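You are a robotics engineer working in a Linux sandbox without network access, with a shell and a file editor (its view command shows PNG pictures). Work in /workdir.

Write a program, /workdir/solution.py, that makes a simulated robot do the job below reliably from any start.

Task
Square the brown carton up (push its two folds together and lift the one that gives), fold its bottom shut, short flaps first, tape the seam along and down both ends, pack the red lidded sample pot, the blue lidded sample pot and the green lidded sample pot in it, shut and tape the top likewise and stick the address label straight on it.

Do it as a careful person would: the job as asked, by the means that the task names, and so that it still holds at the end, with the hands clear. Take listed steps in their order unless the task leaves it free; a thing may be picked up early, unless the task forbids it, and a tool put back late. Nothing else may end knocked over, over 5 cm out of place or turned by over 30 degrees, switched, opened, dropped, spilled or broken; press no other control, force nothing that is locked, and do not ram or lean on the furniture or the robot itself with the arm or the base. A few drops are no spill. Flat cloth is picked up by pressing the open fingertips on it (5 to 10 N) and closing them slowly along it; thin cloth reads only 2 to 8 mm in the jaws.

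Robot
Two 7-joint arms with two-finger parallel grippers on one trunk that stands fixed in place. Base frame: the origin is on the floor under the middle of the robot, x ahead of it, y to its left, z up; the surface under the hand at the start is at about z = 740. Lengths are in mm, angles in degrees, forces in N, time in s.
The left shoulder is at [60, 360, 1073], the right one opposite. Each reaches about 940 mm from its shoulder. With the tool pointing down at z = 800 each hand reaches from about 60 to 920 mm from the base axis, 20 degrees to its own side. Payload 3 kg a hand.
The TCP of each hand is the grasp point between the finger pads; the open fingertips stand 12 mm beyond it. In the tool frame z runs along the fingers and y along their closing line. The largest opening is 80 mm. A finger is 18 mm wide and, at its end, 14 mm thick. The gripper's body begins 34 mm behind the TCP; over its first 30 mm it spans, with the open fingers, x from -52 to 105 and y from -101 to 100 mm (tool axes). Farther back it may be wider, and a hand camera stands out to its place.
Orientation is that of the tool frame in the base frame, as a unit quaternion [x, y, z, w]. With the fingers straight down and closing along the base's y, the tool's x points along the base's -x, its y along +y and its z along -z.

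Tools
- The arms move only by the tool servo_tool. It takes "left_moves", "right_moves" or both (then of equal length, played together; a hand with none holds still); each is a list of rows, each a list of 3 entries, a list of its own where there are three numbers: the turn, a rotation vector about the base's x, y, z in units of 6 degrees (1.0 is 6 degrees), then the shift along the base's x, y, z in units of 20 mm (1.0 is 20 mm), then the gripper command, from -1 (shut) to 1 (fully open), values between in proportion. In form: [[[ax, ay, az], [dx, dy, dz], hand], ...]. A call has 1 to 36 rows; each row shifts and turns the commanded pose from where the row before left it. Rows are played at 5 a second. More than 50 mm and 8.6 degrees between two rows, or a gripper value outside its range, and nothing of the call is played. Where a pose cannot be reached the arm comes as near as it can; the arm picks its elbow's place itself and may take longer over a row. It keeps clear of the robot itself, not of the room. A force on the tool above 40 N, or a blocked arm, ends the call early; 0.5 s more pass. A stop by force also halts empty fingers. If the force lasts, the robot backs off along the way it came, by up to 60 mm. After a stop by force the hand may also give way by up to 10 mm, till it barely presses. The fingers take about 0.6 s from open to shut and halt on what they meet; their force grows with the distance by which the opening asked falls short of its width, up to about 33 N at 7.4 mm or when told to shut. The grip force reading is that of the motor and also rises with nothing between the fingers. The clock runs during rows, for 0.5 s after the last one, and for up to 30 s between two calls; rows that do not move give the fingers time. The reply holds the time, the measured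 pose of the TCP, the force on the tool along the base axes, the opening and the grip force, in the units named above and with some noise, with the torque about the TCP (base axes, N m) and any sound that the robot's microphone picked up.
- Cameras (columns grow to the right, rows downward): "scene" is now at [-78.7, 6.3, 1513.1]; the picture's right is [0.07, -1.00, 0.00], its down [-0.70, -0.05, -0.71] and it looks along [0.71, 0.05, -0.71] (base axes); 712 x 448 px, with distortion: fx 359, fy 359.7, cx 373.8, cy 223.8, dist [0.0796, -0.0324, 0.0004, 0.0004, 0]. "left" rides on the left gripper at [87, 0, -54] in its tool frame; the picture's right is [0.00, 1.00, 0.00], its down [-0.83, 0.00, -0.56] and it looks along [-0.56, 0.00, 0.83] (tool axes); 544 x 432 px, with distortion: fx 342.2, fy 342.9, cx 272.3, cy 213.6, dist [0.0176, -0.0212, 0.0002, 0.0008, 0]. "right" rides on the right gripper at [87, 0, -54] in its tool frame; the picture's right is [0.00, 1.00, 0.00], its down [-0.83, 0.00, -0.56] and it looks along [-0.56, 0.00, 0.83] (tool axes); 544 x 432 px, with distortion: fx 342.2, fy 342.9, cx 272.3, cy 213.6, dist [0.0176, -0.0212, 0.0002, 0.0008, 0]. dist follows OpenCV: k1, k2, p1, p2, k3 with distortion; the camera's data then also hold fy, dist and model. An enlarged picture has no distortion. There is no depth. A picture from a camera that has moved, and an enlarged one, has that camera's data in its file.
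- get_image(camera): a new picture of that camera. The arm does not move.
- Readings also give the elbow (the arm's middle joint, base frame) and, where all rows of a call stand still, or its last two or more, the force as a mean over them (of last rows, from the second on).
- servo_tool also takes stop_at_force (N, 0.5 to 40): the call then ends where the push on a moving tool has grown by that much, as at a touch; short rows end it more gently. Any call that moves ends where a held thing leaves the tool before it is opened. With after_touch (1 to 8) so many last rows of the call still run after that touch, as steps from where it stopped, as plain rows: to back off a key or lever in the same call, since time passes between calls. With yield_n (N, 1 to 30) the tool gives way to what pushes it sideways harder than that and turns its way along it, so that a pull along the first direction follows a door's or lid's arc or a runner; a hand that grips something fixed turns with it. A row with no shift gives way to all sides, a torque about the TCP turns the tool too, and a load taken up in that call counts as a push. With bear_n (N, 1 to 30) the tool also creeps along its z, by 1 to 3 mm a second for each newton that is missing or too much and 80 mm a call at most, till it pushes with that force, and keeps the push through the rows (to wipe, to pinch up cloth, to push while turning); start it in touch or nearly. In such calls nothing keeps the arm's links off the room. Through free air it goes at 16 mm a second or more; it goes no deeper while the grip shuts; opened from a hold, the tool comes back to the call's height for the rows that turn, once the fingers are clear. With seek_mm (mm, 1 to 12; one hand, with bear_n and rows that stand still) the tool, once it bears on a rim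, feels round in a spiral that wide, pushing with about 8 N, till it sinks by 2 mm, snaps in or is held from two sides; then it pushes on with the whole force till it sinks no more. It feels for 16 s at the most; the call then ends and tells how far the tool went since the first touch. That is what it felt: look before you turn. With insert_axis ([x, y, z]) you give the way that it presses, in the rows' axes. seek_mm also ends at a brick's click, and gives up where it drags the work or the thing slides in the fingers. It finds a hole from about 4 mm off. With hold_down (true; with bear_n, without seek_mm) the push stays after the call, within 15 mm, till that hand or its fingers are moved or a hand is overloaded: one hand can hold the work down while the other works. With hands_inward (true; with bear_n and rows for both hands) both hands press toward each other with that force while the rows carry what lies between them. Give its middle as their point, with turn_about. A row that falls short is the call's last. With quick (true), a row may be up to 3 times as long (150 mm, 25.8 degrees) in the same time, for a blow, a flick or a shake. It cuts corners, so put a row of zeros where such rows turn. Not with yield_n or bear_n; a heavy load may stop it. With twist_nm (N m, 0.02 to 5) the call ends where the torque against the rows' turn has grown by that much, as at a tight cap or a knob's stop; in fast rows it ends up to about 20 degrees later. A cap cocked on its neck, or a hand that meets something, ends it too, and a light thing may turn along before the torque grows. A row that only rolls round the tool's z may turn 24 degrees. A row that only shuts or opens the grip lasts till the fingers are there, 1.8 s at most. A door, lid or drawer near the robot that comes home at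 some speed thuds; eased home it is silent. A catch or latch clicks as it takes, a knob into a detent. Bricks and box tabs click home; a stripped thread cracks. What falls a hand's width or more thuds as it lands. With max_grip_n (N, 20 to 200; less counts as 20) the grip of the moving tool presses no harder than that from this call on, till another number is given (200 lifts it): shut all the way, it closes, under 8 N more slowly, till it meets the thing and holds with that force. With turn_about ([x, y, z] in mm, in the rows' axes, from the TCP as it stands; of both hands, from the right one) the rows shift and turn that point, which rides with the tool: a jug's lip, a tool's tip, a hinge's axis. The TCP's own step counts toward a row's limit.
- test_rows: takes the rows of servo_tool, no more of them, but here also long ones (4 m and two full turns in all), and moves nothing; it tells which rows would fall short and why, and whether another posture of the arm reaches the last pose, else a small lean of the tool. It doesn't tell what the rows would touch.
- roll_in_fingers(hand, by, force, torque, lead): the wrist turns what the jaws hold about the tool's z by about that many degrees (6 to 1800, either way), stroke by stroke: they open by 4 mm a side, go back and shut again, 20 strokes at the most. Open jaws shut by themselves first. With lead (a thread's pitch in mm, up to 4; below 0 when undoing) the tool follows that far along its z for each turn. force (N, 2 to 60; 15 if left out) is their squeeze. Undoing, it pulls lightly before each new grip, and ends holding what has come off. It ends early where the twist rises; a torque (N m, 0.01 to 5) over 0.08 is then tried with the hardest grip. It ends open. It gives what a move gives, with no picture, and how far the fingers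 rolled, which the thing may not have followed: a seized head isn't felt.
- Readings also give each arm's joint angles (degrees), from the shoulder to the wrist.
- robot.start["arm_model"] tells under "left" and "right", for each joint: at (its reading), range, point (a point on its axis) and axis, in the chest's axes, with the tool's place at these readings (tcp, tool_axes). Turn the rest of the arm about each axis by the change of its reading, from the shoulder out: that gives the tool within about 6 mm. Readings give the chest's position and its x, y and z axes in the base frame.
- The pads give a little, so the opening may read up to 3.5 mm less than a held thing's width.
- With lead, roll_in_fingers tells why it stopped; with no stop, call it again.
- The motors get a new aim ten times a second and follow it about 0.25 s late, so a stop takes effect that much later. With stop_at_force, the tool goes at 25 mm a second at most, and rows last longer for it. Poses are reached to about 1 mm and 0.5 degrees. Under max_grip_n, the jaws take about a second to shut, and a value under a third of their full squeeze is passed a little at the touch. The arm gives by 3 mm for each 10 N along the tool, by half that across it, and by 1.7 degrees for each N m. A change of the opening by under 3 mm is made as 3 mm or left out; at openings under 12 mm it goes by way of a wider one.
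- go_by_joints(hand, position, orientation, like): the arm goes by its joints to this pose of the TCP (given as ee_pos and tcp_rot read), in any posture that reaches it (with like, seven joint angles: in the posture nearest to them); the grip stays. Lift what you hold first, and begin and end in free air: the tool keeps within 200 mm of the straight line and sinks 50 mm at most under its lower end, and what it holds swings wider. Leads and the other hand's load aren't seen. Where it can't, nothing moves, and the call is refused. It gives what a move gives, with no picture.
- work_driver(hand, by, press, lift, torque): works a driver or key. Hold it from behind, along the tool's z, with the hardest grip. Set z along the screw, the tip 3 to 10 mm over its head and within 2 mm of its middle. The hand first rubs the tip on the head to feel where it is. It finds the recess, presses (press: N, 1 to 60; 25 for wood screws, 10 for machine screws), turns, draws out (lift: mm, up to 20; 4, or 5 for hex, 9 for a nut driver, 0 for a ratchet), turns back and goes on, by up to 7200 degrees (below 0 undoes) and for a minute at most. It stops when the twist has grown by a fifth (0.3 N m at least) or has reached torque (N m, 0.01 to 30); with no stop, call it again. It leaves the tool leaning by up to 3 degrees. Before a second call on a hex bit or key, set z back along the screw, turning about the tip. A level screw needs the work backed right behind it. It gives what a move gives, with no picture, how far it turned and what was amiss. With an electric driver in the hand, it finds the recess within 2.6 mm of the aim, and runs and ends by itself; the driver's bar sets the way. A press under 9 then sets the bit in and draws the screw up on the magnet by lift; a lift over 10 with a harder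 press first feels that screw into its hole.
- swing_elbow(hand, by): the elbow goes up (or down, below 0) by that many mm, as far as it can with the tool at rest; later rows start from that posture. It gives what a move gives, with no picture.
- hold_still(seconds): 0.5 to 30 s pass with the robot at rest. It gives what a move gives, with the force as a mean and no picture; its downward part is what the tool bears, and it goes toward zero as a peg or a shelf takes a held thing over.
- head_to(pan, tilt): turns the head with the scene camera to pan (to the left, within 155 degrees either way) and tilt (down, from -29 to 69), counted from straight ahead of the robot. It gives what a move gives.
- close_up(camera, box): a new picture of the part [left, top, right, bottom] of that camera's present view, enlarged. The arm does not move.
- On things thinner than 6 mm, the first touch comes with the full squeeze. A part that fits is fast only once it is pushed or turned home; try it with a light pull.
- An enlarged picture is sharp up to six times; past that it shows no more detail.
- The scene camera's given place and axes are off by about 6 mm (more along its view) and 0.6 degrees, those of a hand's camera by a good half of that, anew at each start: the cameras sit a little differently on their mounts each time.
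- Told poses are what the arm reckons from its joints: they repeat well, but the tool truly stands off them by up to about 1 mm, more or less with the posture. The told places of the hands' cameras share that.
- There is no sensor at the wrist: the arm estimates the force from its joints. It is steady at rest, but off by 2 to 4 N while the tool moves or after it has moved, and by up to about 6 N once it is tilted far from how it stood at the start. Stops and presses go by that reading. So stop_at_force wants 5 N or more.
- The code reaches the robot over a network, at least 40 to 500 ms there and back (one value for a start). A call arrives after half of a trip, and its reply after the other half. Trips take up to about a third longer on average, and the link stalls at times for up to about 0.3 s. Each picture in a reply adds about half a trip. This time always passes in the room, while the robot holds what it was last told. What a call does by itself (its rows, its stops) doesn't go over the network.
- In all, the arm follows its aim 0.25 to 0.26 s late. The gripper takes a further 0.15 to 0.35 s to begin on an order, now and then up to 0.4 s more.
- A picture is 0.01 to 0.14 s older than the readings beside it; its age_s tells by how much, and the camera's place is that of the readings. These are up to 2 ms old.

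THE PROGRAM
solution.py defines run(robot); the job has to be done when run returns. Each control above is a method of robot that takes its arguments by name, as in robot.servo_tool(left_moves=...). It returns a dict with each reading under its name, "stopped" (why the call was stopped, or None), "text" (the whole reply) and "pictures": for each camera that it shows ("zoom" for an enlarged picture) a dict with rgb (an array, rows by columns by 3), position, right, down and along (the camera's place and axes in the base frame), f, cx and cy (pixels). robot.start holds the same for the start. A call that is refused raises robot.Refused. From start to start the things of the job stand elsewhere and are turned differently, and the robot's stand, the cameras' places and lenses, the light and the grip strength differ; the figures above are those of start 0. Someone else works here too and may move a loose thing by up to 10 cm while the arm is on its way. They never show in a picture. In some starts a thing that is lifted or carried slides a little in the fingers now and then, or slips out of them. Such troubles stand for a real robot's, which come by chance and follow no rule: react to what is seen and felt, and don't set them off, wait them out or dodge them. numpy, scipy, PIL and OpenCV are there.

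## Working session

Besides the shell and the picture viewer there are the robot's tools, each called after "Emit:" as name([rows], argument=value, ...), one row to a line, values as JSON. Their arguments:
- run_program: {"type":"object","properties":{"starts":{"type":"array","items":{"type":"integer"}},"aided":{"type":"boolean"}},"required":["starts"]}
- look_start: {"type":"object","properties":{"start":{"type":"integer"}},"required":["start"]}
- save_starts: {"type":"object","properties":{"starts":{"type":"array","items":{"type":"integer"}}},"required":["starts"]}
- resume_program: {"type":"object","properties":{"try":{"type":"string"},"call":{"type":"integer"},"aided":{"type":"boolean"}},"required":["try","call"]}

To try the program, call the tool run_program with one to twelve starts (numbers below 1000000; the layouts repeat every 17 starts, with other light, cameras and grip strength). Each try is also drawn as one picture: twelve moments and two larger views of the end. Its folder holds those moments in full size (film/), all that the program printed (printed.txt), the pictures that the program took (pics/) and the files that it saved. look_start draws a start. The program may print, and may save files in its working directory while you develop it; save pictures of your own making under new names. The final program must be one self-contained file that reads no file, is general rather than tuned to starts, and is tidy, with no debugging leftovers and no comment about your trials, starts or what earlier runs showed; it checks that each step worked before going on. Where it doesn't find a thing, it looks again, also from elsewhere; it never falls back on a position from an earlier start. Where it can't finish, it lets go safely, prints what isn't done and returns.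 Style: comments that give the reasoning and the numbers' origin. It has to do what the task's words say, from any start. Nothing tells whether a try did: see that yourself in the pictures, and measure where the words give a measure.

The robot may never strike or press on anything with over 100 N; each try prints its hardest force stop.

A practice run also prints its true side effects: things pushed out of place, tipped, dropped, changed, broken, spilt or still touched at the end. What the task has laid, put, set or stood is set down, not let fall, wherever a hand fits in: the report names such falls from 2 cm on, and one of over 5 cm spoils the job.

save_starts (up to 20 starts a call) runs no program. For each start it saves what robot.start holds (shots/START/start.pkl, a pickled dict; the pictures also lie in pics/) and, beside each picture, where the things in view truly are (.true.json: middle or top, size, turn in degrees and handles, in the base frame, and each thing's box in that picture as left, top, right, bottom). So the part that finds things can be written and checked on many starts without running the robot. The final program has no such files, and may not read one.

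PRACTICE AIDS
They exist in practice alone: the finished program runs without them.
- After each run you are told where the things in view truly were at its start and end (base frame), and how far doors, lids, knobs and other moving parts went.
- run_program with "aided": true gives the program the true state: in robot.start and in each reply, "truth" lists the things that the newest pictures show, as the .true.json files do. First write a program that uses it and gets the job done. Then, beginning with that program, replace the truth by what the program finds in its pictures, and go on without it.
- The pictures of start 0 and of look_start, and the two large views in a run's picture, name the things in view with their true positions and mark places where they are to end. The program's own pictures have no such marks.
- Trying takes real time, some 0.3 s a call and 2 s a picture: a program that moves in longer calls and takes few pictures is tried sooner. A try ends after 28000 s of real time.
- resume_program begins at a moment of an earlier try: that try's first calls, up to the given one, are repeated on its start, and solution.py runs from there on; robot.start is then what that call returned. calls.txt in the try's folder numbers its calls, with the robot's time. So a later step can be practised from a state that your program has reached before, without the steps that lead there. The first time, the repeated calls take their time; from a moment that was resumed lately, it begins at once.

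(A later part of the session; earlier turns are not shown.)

```bash
cd /workdir; ls; wc -l *.py; cat lib.py
```

```text
card.py
ex.py
fit.py
fit2.py
fit3.py
fit4.py
kin.py
lay.py
lib.py
lm
mont.py
pics
room.py
room2.py
rp
runs
s2.py
scan.py
shots
solution.py
start0
tik.py
v
   14 card.py
  295 ex.py
   36 fit.py
    6 fit2.py
   15 fit3.py
    6 fit4.py
   36 kin.py
   31 lay.py
  112 lib.py
   15 mont.py
   24 room.py
   24 room2.py
    7 s2.py
   20 scan.py
    7 solution.py
   26 tik.py
  674 total
import numpy as np, cv2
from scipy.spatial.transform import Rotation as Rot, Slerp
np.set_printoptions(precision=1, suppress=True, linewidth=200)
A = lambda *v: np.array(v, float)
def unit(v):
    v = np.asarray(v, float); return v / np.linalg.norm(v)
def frame(z, y):
    z = unit(z); y = unit(np.asarray(y, float) - z * np.dot(y, z))
    return np.column_stack([np.cross(y, z), y, z])
def framex(z, x):
    return frame(z, np.cross(z, x))
def rot(axis, deg):
    return Rot.from_rotvec(unit(axis) * np.radians(deg)).as_matrix()
def rotvec(R): return np.degrees(Rot.from_matrix(R).as_rotvec())
def cosd(a): return np.cos(np.radians(a))
def sind(a): return np.sin(np.radians(a))
X, Y, Z = np.eye(3)
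DOWN = frame(-Z, Y)
HANDS = ('left', 'right')
def proj(pic, P):
    d = np.asarray(P, float) - pic['position']
    z = d @ pic['along']; x = d @ pic['right'] / z; y = d @ pic['down'] / z
    k = pic.get('dist')
    if k is not None:
        r2 = x*x + y*y; f = 1 + k[0]*r2 + k[1]*r2**2 + k[4]*r2**3
        x, y = x*f + 2*k[2]*x*y + k[3]*(r2+2*x*x), y*f + k[2]*(r2+2*y*y) + 2*k[3]*x*y
    return np.stack([pic['cx'] + pic['f']*x, pic['cy'] + pic.get('fy', pic['f'])*y], -1)
CAM_P = A(87, 0, -54); CAM_A = unit([-0.56, 0, 0.83])
def look_pose(target, R, dist):
    return np.asarray(target, float) - R @ (CAM_P + CAM_A * dist)

class Bot:
    def __init__(s, robot):
        s.r = robot; s.last = robot.start; s.T = {}
        if 'left_ee_pos' not in s.last: s.last = robot.hold_still(seconds=0.5)
        s.g = {h: (float(np.clip(s.last[h + '_finger_gap'], 0, 80)) if s.last[h+'_gripper_force'] < 5 else 0.) for h in HANDS}
        s.cmd = {h: (s.pos(h), s.R(h)) for h in HANDS}
        s.note(robot.start)
    def note(s, r):
        if r.get('truth'):
            t = r['truth']; t = t['things'] if isinstance(t, dict) else t
            s.T = {x['name'].replace('brown carton ', ''): x for x in t}
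    def pos(s, h): return np.array(s.last[h + '_ee_pos'], float)
    def R(s, h): return Rot.from_quat(s.last[h + '_tcp_rot']).as_matrix()
    def F(s, h): return np.array(s.last[h + '_force'], float)
    def gap(s, h): return s.last[h + '_finger_gap']
    def call(s, name, **k):
        r = getattr(s.r, name)(**k)
        if 'left_ee_pos' in r: s.last = r
        s.note(r)
        return r
    def sync(s, hands=HANDS):
        for h in hands: s.cmd[h] = (s.pos(h), s.R(h))
    def path(s, step=40, turn=8, **k):
        """left=/right= lists of (p,R,gap) waypoints (None keeps)."""
        W = {h: k.pop(h) for h in HANDS if h in k}
        rows = {h: [] for h in W}
        cur = {h: s.cmd[h] for h in W}
        for i in range(max(map(len, W.values()))):
            nxt, n = {}, 1
            for h in W:
                t = (list(W[h][i]) if i < len(W[h]) else []) + [None] * 3
                p = cur[h][0] if t[0] is None else np.array(t[0], float)
                R = cur[h][1] if t[1] is None else t[1]
                if t[2] is not None: s.g[h] = t[2]
                nxt[h] = (p, R)
                n = max(n, int(np.ceil(np.linalg.norm(p - cur[h][0]) / step - 1e-6)),
                        int(np.ceil(np.linalg.norm(rotvec(R @ cur[h][1].T)) / turn - 1e-6)))
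            for h in W:
                rows[h] += [[(rotvec(nxt[h][1] @ cur[h][1].T) / n / 6).tolist(), ((nxt[h][0] - cur[h][0]) / n / 20).tolist(), s.g[h] / 40 - 1]] * n
            cur = nxt
        N = len(next(iter(rows.values())))
        for i in range(0, N, 36):
            r = s.call('servo_tool', **{h + '_moves': rows[h][i:i + 36] for h in W}, **k)
            if r['stopped']:
                print('   STOP', r['stopped'][8:75]); s.sync(W); return r
        for h in W:
            s.cmd[h] = cur[h]
            e = np.linalg.norm(s.pos(h) - cur[h][0]); ea = np.linalg.norm(rotvec(s.R(h) @ cur[h][1].T))
            if e > 25 or ea > 6 or any(h + ' hand' in l and 'short by' in l for l in r['text'].split('\n')):
                print('   SHORT', h, round(e, 1), round(ea, 1), s.last[h + '_joint angles'], [l[-95:] for l in r['text'].split('\n') if 'short by' in l]); s.sync([h])
        return r
    def go(s, **k):
        return s.path(**{a: ([v] if a in HANDS else v) for a, v in k.items()})
    def st(s, tag='', hands=HANDS):
        print(tag, 't%.0f' % s.last['time'], *['%s p%s d%s F%s g%.1f' % (h[0].upper(), s.pos(h), s.pos(h) - s.cmd[h][0], s.F(h), s.gap(h)) for h in hands])
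    def ang(s):
        return ' '.join('%s=%g' % (''.join(w[0] for w in n.split()), x['now']) for n, x in sorted(s.T.items()) if 'now' in x)
    def snap(s, tag='', at=(680, 0, 830), size=260):
        if not hasattr(s, 'scene'): s.scene = s.call('get_image', camera='scene')['pictures']['scene']
        c = proj(s.scene, at); w = size * s.scene['f'] / np.linalg.norm(np.array(at) - s.scene['position'])
        r = s.call('close_up', camera='scene', box=[int(c[0] - w), int(c[1] - w * .63), int(c[0] + w), int(c[1] + w * .63)])
        c = s.T.get('brown carton')
        print('  [%s]' % tag, s.ang(), c and (c['centre'], c['yaw'], c['tilt']))
        return r
def ray(pic, uv):
    uv = np.asarray(uv, float); K = np.array([[pic['f'],0,pic['cx']],[0,pic.get('fy',pic['f']),pic['cy']],[0,0,1]])
    n = cv2.undistortPoints(uv.reshape(-1,1,2), K, np.array(pic['dist'],float) if pic.get('dist') is not None else None).reshape(-1,2)
    d = np.asarray(pic['along']) + n[:,:1]*np.asarray(pic['right']) + n[:,1:]*np.asarray(pic['down'])
    return d.reshape(uv.shape[:-1]+(3,))
def hit(pic, uv, z):
    d = ray(pic, uv); o = np.asarray(pic['position'])
    return o + d * ((z - o[2]) / d[..., 2:])
def loadpic(f):
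    import json
    p = {k: (np.array(v) if isinstance(v, list) else v) for k, v in json.load(open(f[:-4] + '.json')).items()}
    p['rgb'] = cv2.imread(f)[..., ::-1].copy(); return p
def tri(obs):
    M=np.zeros((3,3)); r=np.zeros(3)
    for p,uv in obs:
        d=unit(ray(p,uv)); Q=np.eye(3)-np.outer(d,d); M+=Q; r+=Q@p['position']
    return np.linalg.solve(M,r)
```

```bash
cd /workdir; cat ex.py
```

```text
exec(open('/workdir/lib.py').read())
def flat(b):
    c=b.T['brown carton']; u=A(cosd(c['yaw']),sind(c['yaw']),0); return A(*c['centre'][:2],740),u,np.cross(Z,u)
def drag(b,C1,yaw1):
    C,u,a=flat(b); u1=A(cosd(yaw1),sind(yaw1),0)
    R=framex(-Z,u); b.go(left=(C-u*30+Z*150,R,80),right=([560,-300,950],DOWN))
    b.go(left=(C-u*30+Z*30,))
    b.go(left=(C-u*30+Z*10,),stop_at_force=6,step=4); b.st('t')
    z=b.cmd['left'][0][2]-740-5
    b.go(left=(C-u*30+Z*z,)); b.st('p')
    b.go(left=(C1-u1*30+Z*z,framex(-Z,u1)),step=8,turn=2); b.st('dragged')
    b.go(left=(C1-u1*30+Z*150,)); b.snap('drag')
def zoom_at(b,cam,P,half):
    pic=b.call('get_image',camera=cam)['pictures'][cam]
    for p in np.atleast_2d(P):
        c=proj(pic,p); w=half*pic['f']/np.linalg.norm(p-pic['position'])
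        b.call('close_up',camera=cam,box=[int(c[0]-w),int(c[1]-w*.6),int(c[0]+w),int(c[1]+w*.6)])
def drag(b,C1,yaw1):
    C,u,a=flat(b); u1=A(cosd(yaw1),sind(yaw1),0)
    P=lambda C,u,z:dict(left=(C-u*70+Z*z,framex(-Z,-u),0),right=(C+u*200+Z*(z+2),framex(-Z,-u),0))
    b.go(**P(C,u,150)); b.go(**P(C,u,30)); b.go(**P(C,u,16),step=4); b.st('p')
    b.go(**P(C1,u1,16),step=8,turn=2); b.st('dragged')
    b.go(**P(C1,u1,150)); b.snap('drag')
class Gun:
    def __init__(s,b,beta=15,at=45):
        s.b=b; g=b.T['red tape gun']; u=A(cosd(g['yaw']),sind(g['yaw']),0); v=np.cross(Z,u); H=A(*g['handles'][0])
        s.G0=np.column_stack([u,v,Z]); s.Rg=rot(Y,-beta)@DOWN; s.grip=H+u*at-Z*2
        s.roller=A(234.8-at,-33.1,3)
    def take(s):
        b=s.b
        b.go(right=(s.grip+Z*120,s.G0@s.Rg,60)); b.go(right=(s.grip,),step=15)
        b.go(right=(None,None,0)); b.go(right=(s.grip+Z*150,),step=20); b.st('gun',('right',))
    def pose(s,P,lean,t=-X,n=Z):
        w=np.cross(-n,-t); G=rot(w,lean)@np.column_stack([-n,-t,w])
        return (P-G@s.roller,G@s.Rg)
def square(b,top=90,shift=40):
    C,u,a=flat(b)
    Lf=C-101*u; Rf=C+241*u
    RL=framex(-Z,-u); RR=framex(-Z,-u)
    b.go(left=(Lf-u*16+Z*160,RL,70), right=(Rf+u*16+Z*160,RR,70))
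    b.go(left=(Lf-u*16+Z*30,), right=(Rf+u*16+Z*30,))
    b.go(left=(Lf-u*16+Z*13.,), right=(Rf+u*16+Z*14,),step=5)
    pre=lambda th: np.interp(th,[2,5,10,20,30],[17,17,9,4,2.])
    sh=lambda th: np.interp(th,[20,75],[0,shift])
    def Lp(th):
        ph=np.interp(th,[40,85],[0,25]); R=rot(a,-ph)@RL; h=.5+18*sind(ph)
        return (Lf+u*(pre(th)+sh(th)+h/np.tan(np.radians(max(th,40)))*(th>30)-3.5*sind(th))+Z*h-R@A(-9,0,12.5),R)
    def Rp(th):
        return (Rf+u*(9-pre(th)+sh(th)+140*(cosd(th)-1)+3.5*sind(th))+Z*(14+140*(sind(th)-sind(2))),RR)
    b.go(left=Lp(2),right=Rp(2),step=3); b.st('push')
    def sweep(t0,t1,d=3):
        ts=np.linspace(t0,t1,int(abs(t1-t0)/d)+2)[1:]
        b.path(left=[Lp(t) for t in ts],right=[Rp(t) for t in ts]); b.st('th%d'%t1)
    sweep(2,10,.7); sweep(10,55); sweep(55,top); b.snap('top')
    b.path(right=[(Rp(t)[0]+u*(top-t)*.15,) for t in np.arange(top-4,35,-4)]); b.snap('rel')
    b.go(left=(b.cmd['left'][0]-u*15+Z*10,),right=(b.cmd['right'][0]+u*10+Z*20,),step=10)
    b.go(left=(b.cmd['left'][0]-u*15+Z*230,RL),right=([560,-300,1020],DOWN))
def stand(b,xf=570,y0=50,g=45):
    C,u,a=flat(b)
    G=C-u*g+Z*2.5-a*(126-20)
    Rp=lambda ph: rot(Y,-ph)@framex(-Z,Y)
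    b.path(left=[([520,G[1],1020],Rp(0),24),([470,G[1],950],Rp(45)),([420,G[1],830],Rp(90)),(G-a*50,)]); b.st('pre',('left',)); print(b.last['left_joint angles'])
    b.go(left=(G,),step=10); b.go(left=(None,None,0)); b.st('grip',('left',))
    b.go(left=(G+Z*30,),step=8)
    b.path(left=[(A(505,y0+g,880),Rp(65)),(A(540,y0+g,970),Rp(30)),(A(xf,y0+g,1000),Rp(0))],step=15,turn=4); b.snap('hang',(640,0,900))
    b.go(left=(A(xf,y0+g,973),),step=4); b.st('down',('left',))
def box(b):
    c=b.T['brown carton']; u=A(cosd(c['yaw']),sind(c['yaw']),0); a=np.cross(Z,u)
    if a[0]<0: a=-a
    f=A(*b.T['front bottom flap']['pivot']); k=A(*b.T['back bottom flap']['pivot'])
    return (f+k)/2,np.column_stack([a,np.cross(Z,a),Z])
def longflaps(b,O,B):
    RL=B@rot(X,-30)@framex(-Z,Y); RR=B@rot(X,30)@framex(-Z,-Y)
    def P(al,off=0,up=0):
        x=72-52*sind(al)+14+1.75*cosd(al)+off; z=52*cosd(al)+1.75*sind(al)+4.5+up
        return dict(left=(O+B@A(-x,28,z)-RL@A(0,0,12.5),RL,0),right=(O+B@A(x,-28,z)-RR@A(0,0,12.5),RR,0))
    p=P(0,20,70); b.go(left=(p['left'][0]+Y*80,)+p['left'][1:],right=(p['right'][0]-Y*80,)+p['right'][1:]); b.go(**p); b.go(**P(0,15),step=15); b.st('pre')
    for a0,a1 in ((0,30),(30,60),(60,90)):
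        W=[P(al) for al in np.arange(a0,a1+1,5)]
        b.path(left=[w['left'] for w in W],right=[w['right'] for w in W]); b.st('a%d'%a1); b.snap('',(640,40,900),220)
    W=[P(al) for al in (70,50,35)]+[P(35,0,50)]
    b.path(left=[w['left'] for w in W],right=[w['right'] for w in W]); b.snap('rel',(640,40,900),220)
def backfold(b,th0,top=136):
    C,u,a=flat(b); P0=C-100*u
    sh=lambda th: np.interp(th,[th0,66,120,top],[0,70,70,70])
    RL=framex(-Z,-u)
    def Lp(th,off=0):
        ph=np.interp(th,[40,72],[0,30]); R=rot(a,-ph)@RL; h=4+18*sind(ph); off+=1.4*max(0,th-83)
        return (P0+u*(sh(th)+(h-3.5)/np.tan(np.radians(th))-3.5/sind(th)+1.5-off)+Z*h-R@A(-9,0,12.5),R,70)
    def Rp(th,press,s,off=0):
        tau=np.degrees(np.arcsin((3.5+25*sind(th)+3.5*cosd(th))/80)); R=rot(a,tau)@frame(-Z,-u)
        E=A(200+140*cosd(th)+3.5*sind(th),3.5+140*sind(th)-3.5*cosd(th))
        Q=E-25*A(cosd(th),sind(th))
        Q[0]=max(Q[0],E[0]-(E[1]-Q[1])*np.tan(np.radians(tau)))-4
        return (P0+u*(Q[0]+s+off)+Z*(Q[1]-press)-R@A(0,-40,12.5),R,80)
    l,r=Lp(th0,12),Rp(th0,-3,0,12)
    b.go(left=(l[0]+Z*170,)+l[1:],right=(r[0]+Z*100,)+r[1:]); b.go(left=l,right=r,step=15); b.st('in')
    pr=lambda th: np.interp(th,[72,84,100,125],[-4,13,11,2])
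    ts=np.r_[np.arange(th0,70,3.),np.arange(70,97,2.)]
    for tt in (ts,):
        b.path(left=[Lp(t) for t in tt],right=[Rp(t,pr(t),sh(t)) for t in tt]); b.st(str(tt[-1])); b.snap()
    b.path(left=[(b.cmd['left'][0]-u*25+Z*10,),(b.cmd['left'][0]-u*50+Z*260,)],step=20); b.st('off'); b.snap()
    for t0,t1 in ((96,top),):
        b.path(right=[Rp(t,pr(t),sh(t)) for t in np.linspace(t0,t1,18)]); b.st(str(t1),('right',)); b.snap()
    b.path(right=[Rp(t,0,70) for t in np.linspace(top,90,14)]); b.snap('back')
    b.go(right=(b.cmd['right'][0]+u*15+Z*30,),step=8); b.go(right=(b.cmd['right'][0]+Z*80-Y*100,)); b.snap('rel')

def tumble(b,P0,yaw0,P1,yaw1,gap=50,g=50,lift=915):
    """P0,P1: middle of the line through the two contact points"""
    def pose(P,yaw,ph,out):
        B=rot(Z,yaw)@rot(Y,ph); d={}
        for h,s in (('left',-1),('right',1)):
            R=B@rot(X,g*s)@framex(-Z,Y*s)
            d[h]=(P-B@Y*s*(103.5+out)-R@A(9,0,12.5),R,gap)
        return d
    def run(L,**k): return b.path(left=[w['left'] for w in L],right=[w['right'] for w in L],**k)
    w=pose(P0+Z*170,yaw0,-45,50)
    b.path(left=[([600,260,1050],framex(-Z,unit(-X-Y*1.5))),w['left']],right=[([600,-260,1050],framex(-Z,unit(-X+Y*1.5))),w['right']])
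    run([pose(P0+Z*60,yaw0,-45,20),pose(P0,yaw0,-45,12)],step=20); run([pose(P0,yaw0,-45,-4)],step=4); b.st('sq'); b.snap()
    L=[]
    for s in np.linspace(0,1,25)[1:]:
        P=P0+(P1-P0)*s; P[2]=np.interp(s,[0,.15,.4,.7,1],[P0[2],P0[2]+50,lift,lift,P1[2]+25])
        L.append(pose(P,yaw0+(yaw1-yaw0)*s,np.interp(s,[.08,.92],[-45,45]),-4))
    run(L); b.st('up'); b.snap('up',(640,0,880))
    run([pose(P1,yaw1,45,-4)],step=5); b.st('down')
    run([pose(P1,yaw1,45,15)],step=5); run([pose(P1+Z*60,yaw1,45,25),pose(P1+Z*190,yaw1,0,70)]); b.snap('stands',(640,0,880))
def shortflaps(b,O,B):
    def P(y,z): return dict(left=(O+B@A(-8,101.75-y,z-4+12.5),B@DOWN,80),right=(O+B@A(-8,-101.75+y,z-4+12.5),B@DOWN,80))
    def run(L,**k): return b.path(left=[w['left'] for w in L],right=[w['right'] for w in L],**k)
    w=P(-100,130); b.go(left=(w['left'][0],framex(-Z,unit(-X-Y))),right=(w['right'][0],framex(-Z,unit(-X+Y))))
    run([P(-90,110),P(-75,45)]); run([P(41*sind(p)-55,41*cosd(p)+1) for p in range(0,91,8)]); b.st('90'); b.snap('',O,220)
    run([P(-14,-22),P(-24,-41),P(-38,-42)],step=5); b.st('deep'); b.snap('',O,220)
    run([P(-24,-41),P(-14,-22),P(-16,10),P(-25,95)],step=12); b.snap('rel',O,220)
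GUN2=dict(yaw=-3,handles=[[599,-359,777]])
def taperun(b,g,O,B,segs,step=6):
    """segs: list of (y,z,psi) in carton frame, z from the top face"""
    W=[]
    for y,z,psi in segs:
        W.append(g.pose(O+B@A(0,y,z+1.75),psi,B@Y,Z))
    return b.path(right=W,step=step,turn=4)
def gunlog(b,g,O,B,tag='',pic=True):
    """roller place by the hand's pose and by the truth, carton frame (y,z from top face)"""
    p,R=b.pos('right'),b.R('right'); G=R@g.Rg.T; r=B.T@(p+G@g.roller-O)-A(0,0,1.75)
    s='%s t%.0f hand:%s F%s g%.1f L%s'%(tag,b.last['time'],r,B.T@b.F('right'),b.gap('right'),b.F('left'))
    if pic:
        if not hasattr(b,'scene'): b.scene=b.call('get_image',camera='scene')['pictures']['scene']
        c=proj(b.scene,O+Z*30); w=260*b.scene['f']/np.linalg.norm(O-b.scene['position'])
        b.call('close_up',camera='scene',box=[int(c[0]-w),int(c[1]-w*.63),int(c[0]+w),int(c[1]+w*.63)])
        t=b.T.get('red tape gun')
        if t:
            d=B.T@(A(*t['centre'])-A(*t['handles'][0])); psi=np.degrees(np.arctan2(-d[1],-d[2]))-np.degrees(np.arctan2(17,94.3))
            s+=' truepsi %.1f handpsi %.1f'%(psi,np.degrees(np.arctan2(-(B.T@G)[1,0],-G[2,0])))
        s+=' '+' '.join('%s=%g'%(n[0],b.T[n]['now']) for n in b.T if 'flap' in n and n[0] in 'fb' and b.T[n]['now']>20)
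        s+=' '+str([n for n in b.T if 'tape' in n and 'gun' not in n])
    print(s)
def heard(r):
    t=[l for l in r['text'].split('\n') if l.startswith('heard')]
    return t[0] if t else ''
def box2(b,yaw,end='bottom'):
    f=A(*b.T['front %s flap'%end]['pivot']); k=A(*b.T['back %s flap'%end]['pivot']); y=b.T['brown carton']['yaw']+90
    y=yaw+(y-yaw+90)%180-90
    return (f+k)/2,y
def turn(b,O,yaw,O1,yaw1):
    def P(s,up=0,gap=0):
        B=rot(Z,yaw+(yaw1-yaw)*s); return (O+(O1-O)*s+B@A(-71.75,0,58+up),B@framex(-Z,Y),gap)
    b.go(left=([600,330,1100],DOWN)); b.go(right=P(0,80,40)); b.go(right=P(0,0,40),step=20); b.go(right=P(0,0,0))
    b.path(right=[P(s) for s in np.linspace(0,1,20)[1:]]); b.go(right=P(1,0,40)); b.go(right=P(1,60,40),step=20)
def longflaps2(b,O,B,inc=40):
    def P(al,off=0,up=0):
        x=72-48*sind(al)+9*cosd(al)*0+1.75*cosd(al)+off; z=48*cosd(al)+1.75*sind(al)+up
        d={}
        for h,s in (('left',1),('right',-1)):
            R=B@rot(Y,inc*s)@framex(-Z,X*s)
            w=np.clip((al-inc+15)/30,0,1)
            d[h]=(O+B@A(s*x,0,z)-R@A(-9+18*w,0,12.5),R,60)
        return d
    p=P(0,30,90); b.go(**p); b.go(**P(0,15),step=15); b.st('pre')
    W=[P(al) for al in np.arange(0,91,5)]
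    b.path(left=[w['left'] for w in W],right=[w['right'] for w in W]); b.st('90'); b.snap('',O,220)
    W=[P(al) for al in (70,50,35)]+[P(35,20,50)]
    b.path(left=[w['left'] for w in W],right=[w['right'] for w in W]); b.snap('rel',O,220)
def holdboth(b,O,B,press=8):
    R=B@rot(X,-30)@framex(-Z,Y)
    P=lambda z:(O+B@A(0,70,z+1.75)-R@A(9,0,12.5),R,50)
    b.go(left=P(110)); b.go(left=P(50),step=20); b.go(left=P(-press),step=6); b.st('hold',('left',)); b.snap('',O,220)
def holdside(b,O,B,press=7,inc=45,y=0):
    R=B@rot(Y,inc)@framex(-Z,X)
    P=lambda z,x=0:(O+B@A(52+x,y,z+1.75)-R@A(9,0,12.5),R,80)
    b.go(left=(b.cmd['left'][0]+Z*40,),step=10); b.go(left=(b.cmd['left'][0]+B@A(140,0,40),)); b.go(left=P(40,60)); b.go(left=P(10),step=20); b.go(left=P(-press),step=6); b.st('side',('left',))
def tumble2(b,C0,C1,half,off,ph0,lift,gap=50,g=50,yaw0=0):
    """C0,C1 wall centres; off: contact offset (x,z) in the start attitude"""
    def pose(C,yaw,s,out,up=0):
        Bc=rot(Z,yaw)@rot(Y,90*s); B=Bc@rot(Y,ph0); d={}
        for h,k in (('left',-1),('right',1)):
            R=B@rot(X,g*k)@framex(-Z,Y*k)
            d[h]=(C+Bc@A(off[0],0,off[1])+Z*up-B@Y*k*(half+out)-R@A(9,0,12.5),R,gap)
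        return d
    def run(L,**k): return b.path(left=[w['left'] for w in L],right=[w['right'] for w in L],**k)
    run([pose(C0,yaw0,0,60,150),pose(C0,yaw0,0,30,60)]); run([pose(C0,yaw0,0,12)],step=20); run([pose(C0,yaw0,0,-4)],step=4); b.st('sq')
    L=[]
    for s in np.linspace(0,1,25)[1:]:
        C=C0+(C1-C0)*s; C[2]=np.interp(s,[0,.15,.4,.7,1],[C0[2],C0[2]+50,lift,lift,C1[2]+25])
        L.append(pose(C,yaw0*(1-s),np.interp(s,[.08,.92],[0,1]),-4))
    run(L); b.st('up'); b.snap('up',(640,0,880))
    run([pose(C1,0,1,-4)],step=5); b.st('down')
    run([pose(C1,0,1,15)],step=5); run([pose(C1,0,1,30,60),pose(C1,0,.6,70,190)]); b.snap('stands',(640,0,880))
def resync(b):
    b.go(left=(b.pos('left')+Z*20,),right=(b.pos('right')+Z*20,)); b.call('hold_still',seconds=.5); b.sync()
def splaylong(b,O,B,top=90,inc=50,r=52):
    def P(al,up=0,off=0):
        x=71.75+r*sind(al)-1.75*cosd(al)+off; z=r*cosd(al)+1.75*sind(al)+up
        d={}
        for h,s in (('left',1),('right',-1)):
            R=B@rot(Y,inc*s)@framex(-Z,-X*s)
            w=np.clip((al-inc-90+15)/30,0,1)
            d[h]=(O+B@A(s*x,0,z)-R@A(-9+18*w,0,12.5),R,50)
        return d
    def run(L,**k): return b.path(left=[w['left'] for w in L],right=[w['right'] for w in L],**k)
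    run([P(0,70,20),P(0,30,-18)]); run([P(0,0,-20)],step=10); b.st('pre')
    run([P(al) for al in np.arange(0,61,6)]); b.st('60'); b.snap('',O,220)
    run([P(al) for al in np.arange(66,top+1,6)]); b.st('top'); b.snap('',O,220)
    run([P(al) for al in np.arange(top,30,-10)]+[P(30,50,30)]); b.snap('rel',O,220)
def both(b,L,**k): return b.path(left=[w['left'] for w in L],right=[w['right'] for w in L],**k)
def endpair(O,B,L,z,gap,lean=20):
    """inner finger's pad at L from the middle; left hand at the far end. B: X toward left, Y toward robot"""
    d={}
    for h,s in (('left',1),('right',-1)):
        R=B@rot(Y,lean*s)@framex(-Z,-X*s)
        d[h]=(O+B@A(0,-s*(L+gap/2),z+9*sind(lean))-R@A(0,0,12.5),R,gap)
    return d
def splayshort(b,O,B,deep=-16):
    P=lambda L,z,gap=44:endpair(O,B,L,z,gap)
    both(b,[P(95,150),P(93,85)]); both(b,[P(93,36)],step=12); b.st('pre'); print(b.last['left_joint angles'],b.last['right_joint angles'])
    both(b,[P(101.75+38*sind(a)-1.75*cosd(a),-4+38*cosd(a)+1.75*sind(a)) for a in range(0,91,9)]); b.st('90'); b.snap('',O,260)
    both(b,[P(139,deep)],step=5); b.st('deep'); b.snap('',O,260)
    both(b,[P(139,0),P(130,35),P(125,110)],step=15); b.snap('rel',O,260)
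def unsplaylong(b,O,B,a0=-64,top=30,inc=50):
    def P(al,off=0,up=0):
        r=np.interp(al,[-60,-20],[60,52])
        x=71.75-r*sind(al)+1.75*cosd(al)+off; z=r*cosd(al)+1.75*sind(al)+up
        d={}
        for h,s in (('left',1),('right',-1)):
            R=B@rot(Y,inc*s)@framex(-Z,-X*s)
            d[h]=(O+B@A(s*x,0,z)-R@A(9,0,12.5),R,50)
        return d
    both(b,[P(a0,50,100),P(a0,35,-3)]); both(b,[P(a0,0,0)],step=8); b.st('pre')
    both(b,[P(al) for al in np.arange(a0,-20,5)]); b.st('-20'); b.snap('',O,260)
    both(b,[P(al) for al in np.arange(-20,top+1,5)]); b.st('top'); b.snap('',O,260)
    both(b,[P(al) for al in np.arange(top,-45,-10)]+[P(-40,40,60)]); b.snap('rel',O,260)
def foldshort(b,O,B,a0=-60,top=130):
    P=lambda F,z,gap:endpair(O,B,F+14,z,gap,lean=15)
    def Q(a,gap): return P(101.75-50*sind(a)+1.75*cosd(a),-4+50*cosd(a),gap)
    both(b,[P(170,120,0),P(170,18,0)]); b.st('pre')
    both(b,[Q(a,0) for a in np.arange(a0,1,6)]); b.st('0'); b.snap('',O,260)
    both(b,[P(101.75,46,80)]); both(b,[P(101.75-41*sind(a),-4+41*cosd(a)+1,80) for a in range(0,91,8)]); b.st('90'); b.snap('',O,260)
    both(b,[P(62,-4-22,80)],step=5); b.st('deep'); b.snap('',O,260)
    both(b,[P(62,10,80),P(70,95,80)],step=12); b.snap('rel',O,260)
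def pack(b,O,yaw,name,L,W,th,phi,psi,h=7,d=11):
    p=A(*b.T[name+' lidded sample pot']['centre'][:2],791.5-d+12.5)
    Rg=rot(X,-psi)@framex(-Z,-Y)
    b.go(right=(p+Z*160,Rg,58)); b.go(right=(p+Z*30,)); b.go(right=(p,),step=10); b.go(right=(None,None,0)); b.st('grip',('right',))
    b.go(right=(p+Z*185,),step=25)
    M=rot(Z,yaw-90)@np.diag([np.sign(L),-1,1])
    Rp=rot(Z,th)@rot(Y,phi); base=A(abs(L),W,0)+rot(Z,th)@A(-24*(1-cosd(phi)),0,h+24*abs(sind(phi)))
    R=M@Rp@rot(X,psi)@framex(-Z,Y); R=R@np.diag([1,np.linalg.det(R),1]); q=A(O[0],O[1],747.5)+M@(base+Rp@Z*(43+12.5-d))
    b.go(right=(A(*q[:2],980),R)); b.go(right=(q+Z*25,),step=20); b.go(right=(q,),step=5); b.st('in',('right',)); print(b.last['right_joint angles']); b.snap('',O,200)
    print(b.T.get(name+' lidded sample pot'))
    r=b.go(right=(None,None,60)); print(heard(r)); b.go(right=(q+Z*170,),step=20); b.call('get_image',camera='right'); print(b.T.get(name+' lidded sample pot'))
def foldshort(b,O,B,a0=-55):
    P=lambda F,z,gap,lean=12:endpair(O,B,F+14,z,gap,lean=lean)
    def Q(a,off=0,up=0): return P(101.75-70*sind(a)+3+off,-4+70*cosd(a)-15+up,0,np.interp(a,[-50,0],[28,15]))
    both(b,[Q(a0,0,110),Q(a0,8,30)]); both(b,[Q(a0,8)],step=15); b.st('pre')
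    both(b,[Q(a) for a in np.arange(a0,1,5)]); b.st('0'); b.snap('',O,260)
    both(b,[P(104,50,0),P(144,50,0)],step=15); b.go(left=(None,None,80),right=(None,None,80)); b.sync()
    both(b,[P(101.75-41*sind(a),-4+np.interp(a,[0,45],[54,41])*cosd(a)+1,80) for a in range(0,91,8)]); b.st('90'); b.snap('',O,260)
    both(b,[P(62,-4-25,80)],step=5); b.st('deep'); b.snap('',O,260)
    both(b,[P(62,10,80),P(75,95,80)],step=12); b.snap('rel',O,260)
def longpose(O,B,s,al,along,off=0,up=0):
    inc=np.interp(al,[-25,20],[0,40]); r=np.interp(al,[-20,20,90],[55,52,48])
    x=71.75-r*sind(al)+1.75*cosd(al); z=r*cosd(al)+1.75*sind(al)
    k=np.interp(al,[-20,0],[1,0]); x+=k*(-(70-r)*sind(al)); z+=k*((70-r)*cosd(al)-15)
    R=B@rot(Y,inc*s)@framex(-Z,X*s); w=np.clip((al-40+15)/30,0,1)
    return (O+B@A(s*(x+off),along,z+up)-R@A(-9+18*w,0,12.5),R,50)
def closetop(b,O,B,a0=-64):
    R=B@rot(Y,-8)@framex(-Z,-X); H=lambda z:(O+B@A(-35,0,z-2.25)-R@A(9,0,12.5),R,80)
    b.go(left=longpose(O,B,1,a0,40,30,130),right=(b.pos('right')+A(30,-60,20),DOWN)); b.go(right=H(110)); b.go(right=H(50)); b.go(right=H(-4),step=6); b.st('short'); b.snap('',O,260)
    b.go(left=longpose(O,B,1,a0,40,10,0),step=20)
    b.path(left=[longpose(O,B,1,a,40) for a in np.arange(a0,1,5)]); b.st('0'); b.snap('',O,260)
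    b.path(left=[longpose(O,B,1,a,40) for a in np.arange(0,91,5)]+[longpose(O,B,1,90,40,0,-6)]); b.st('90'); b.snap('',O,260)
    b.path(right=[(H(40)[0]-B@X*15,),(H(90)[0]-B@X*60,),longpose(O,B,-1,a0,-60,10,70),longpose(O,B,-1,a0,-60,10,0)],step=20)
    b.path(right=[longpose(O,B,-1,a,-60) for a in np.arange(a0,91,5)]+[longpose(O,B,-1,90,-60,0,-5)]); b.st('90'); b.snap('',O,260)
    b.path(left=[longpose(O,B,1,a,40) for a in (70,50,30,15)]+[longpose(O,B,1,15,60,30,60)]); b.snap('',O,260)
    R=B@rot(X,-30)@framex(-Z,Y); P=lambda z,x=0:(O+B@A(x,70,z+1.75)-R@A(9,0,12.5),R,50)
    b.go(left=P(120,60)); b.go(left=P(62,38),step=20); b.path(left=[P(40,15),P(15,2),P(-8)],step=6); b.st('hold'); b.snap('',O,220)
    b.go(right=longpose(O,B,-1,90,-60,40,60),step=15); b.snap('',O,220)
```

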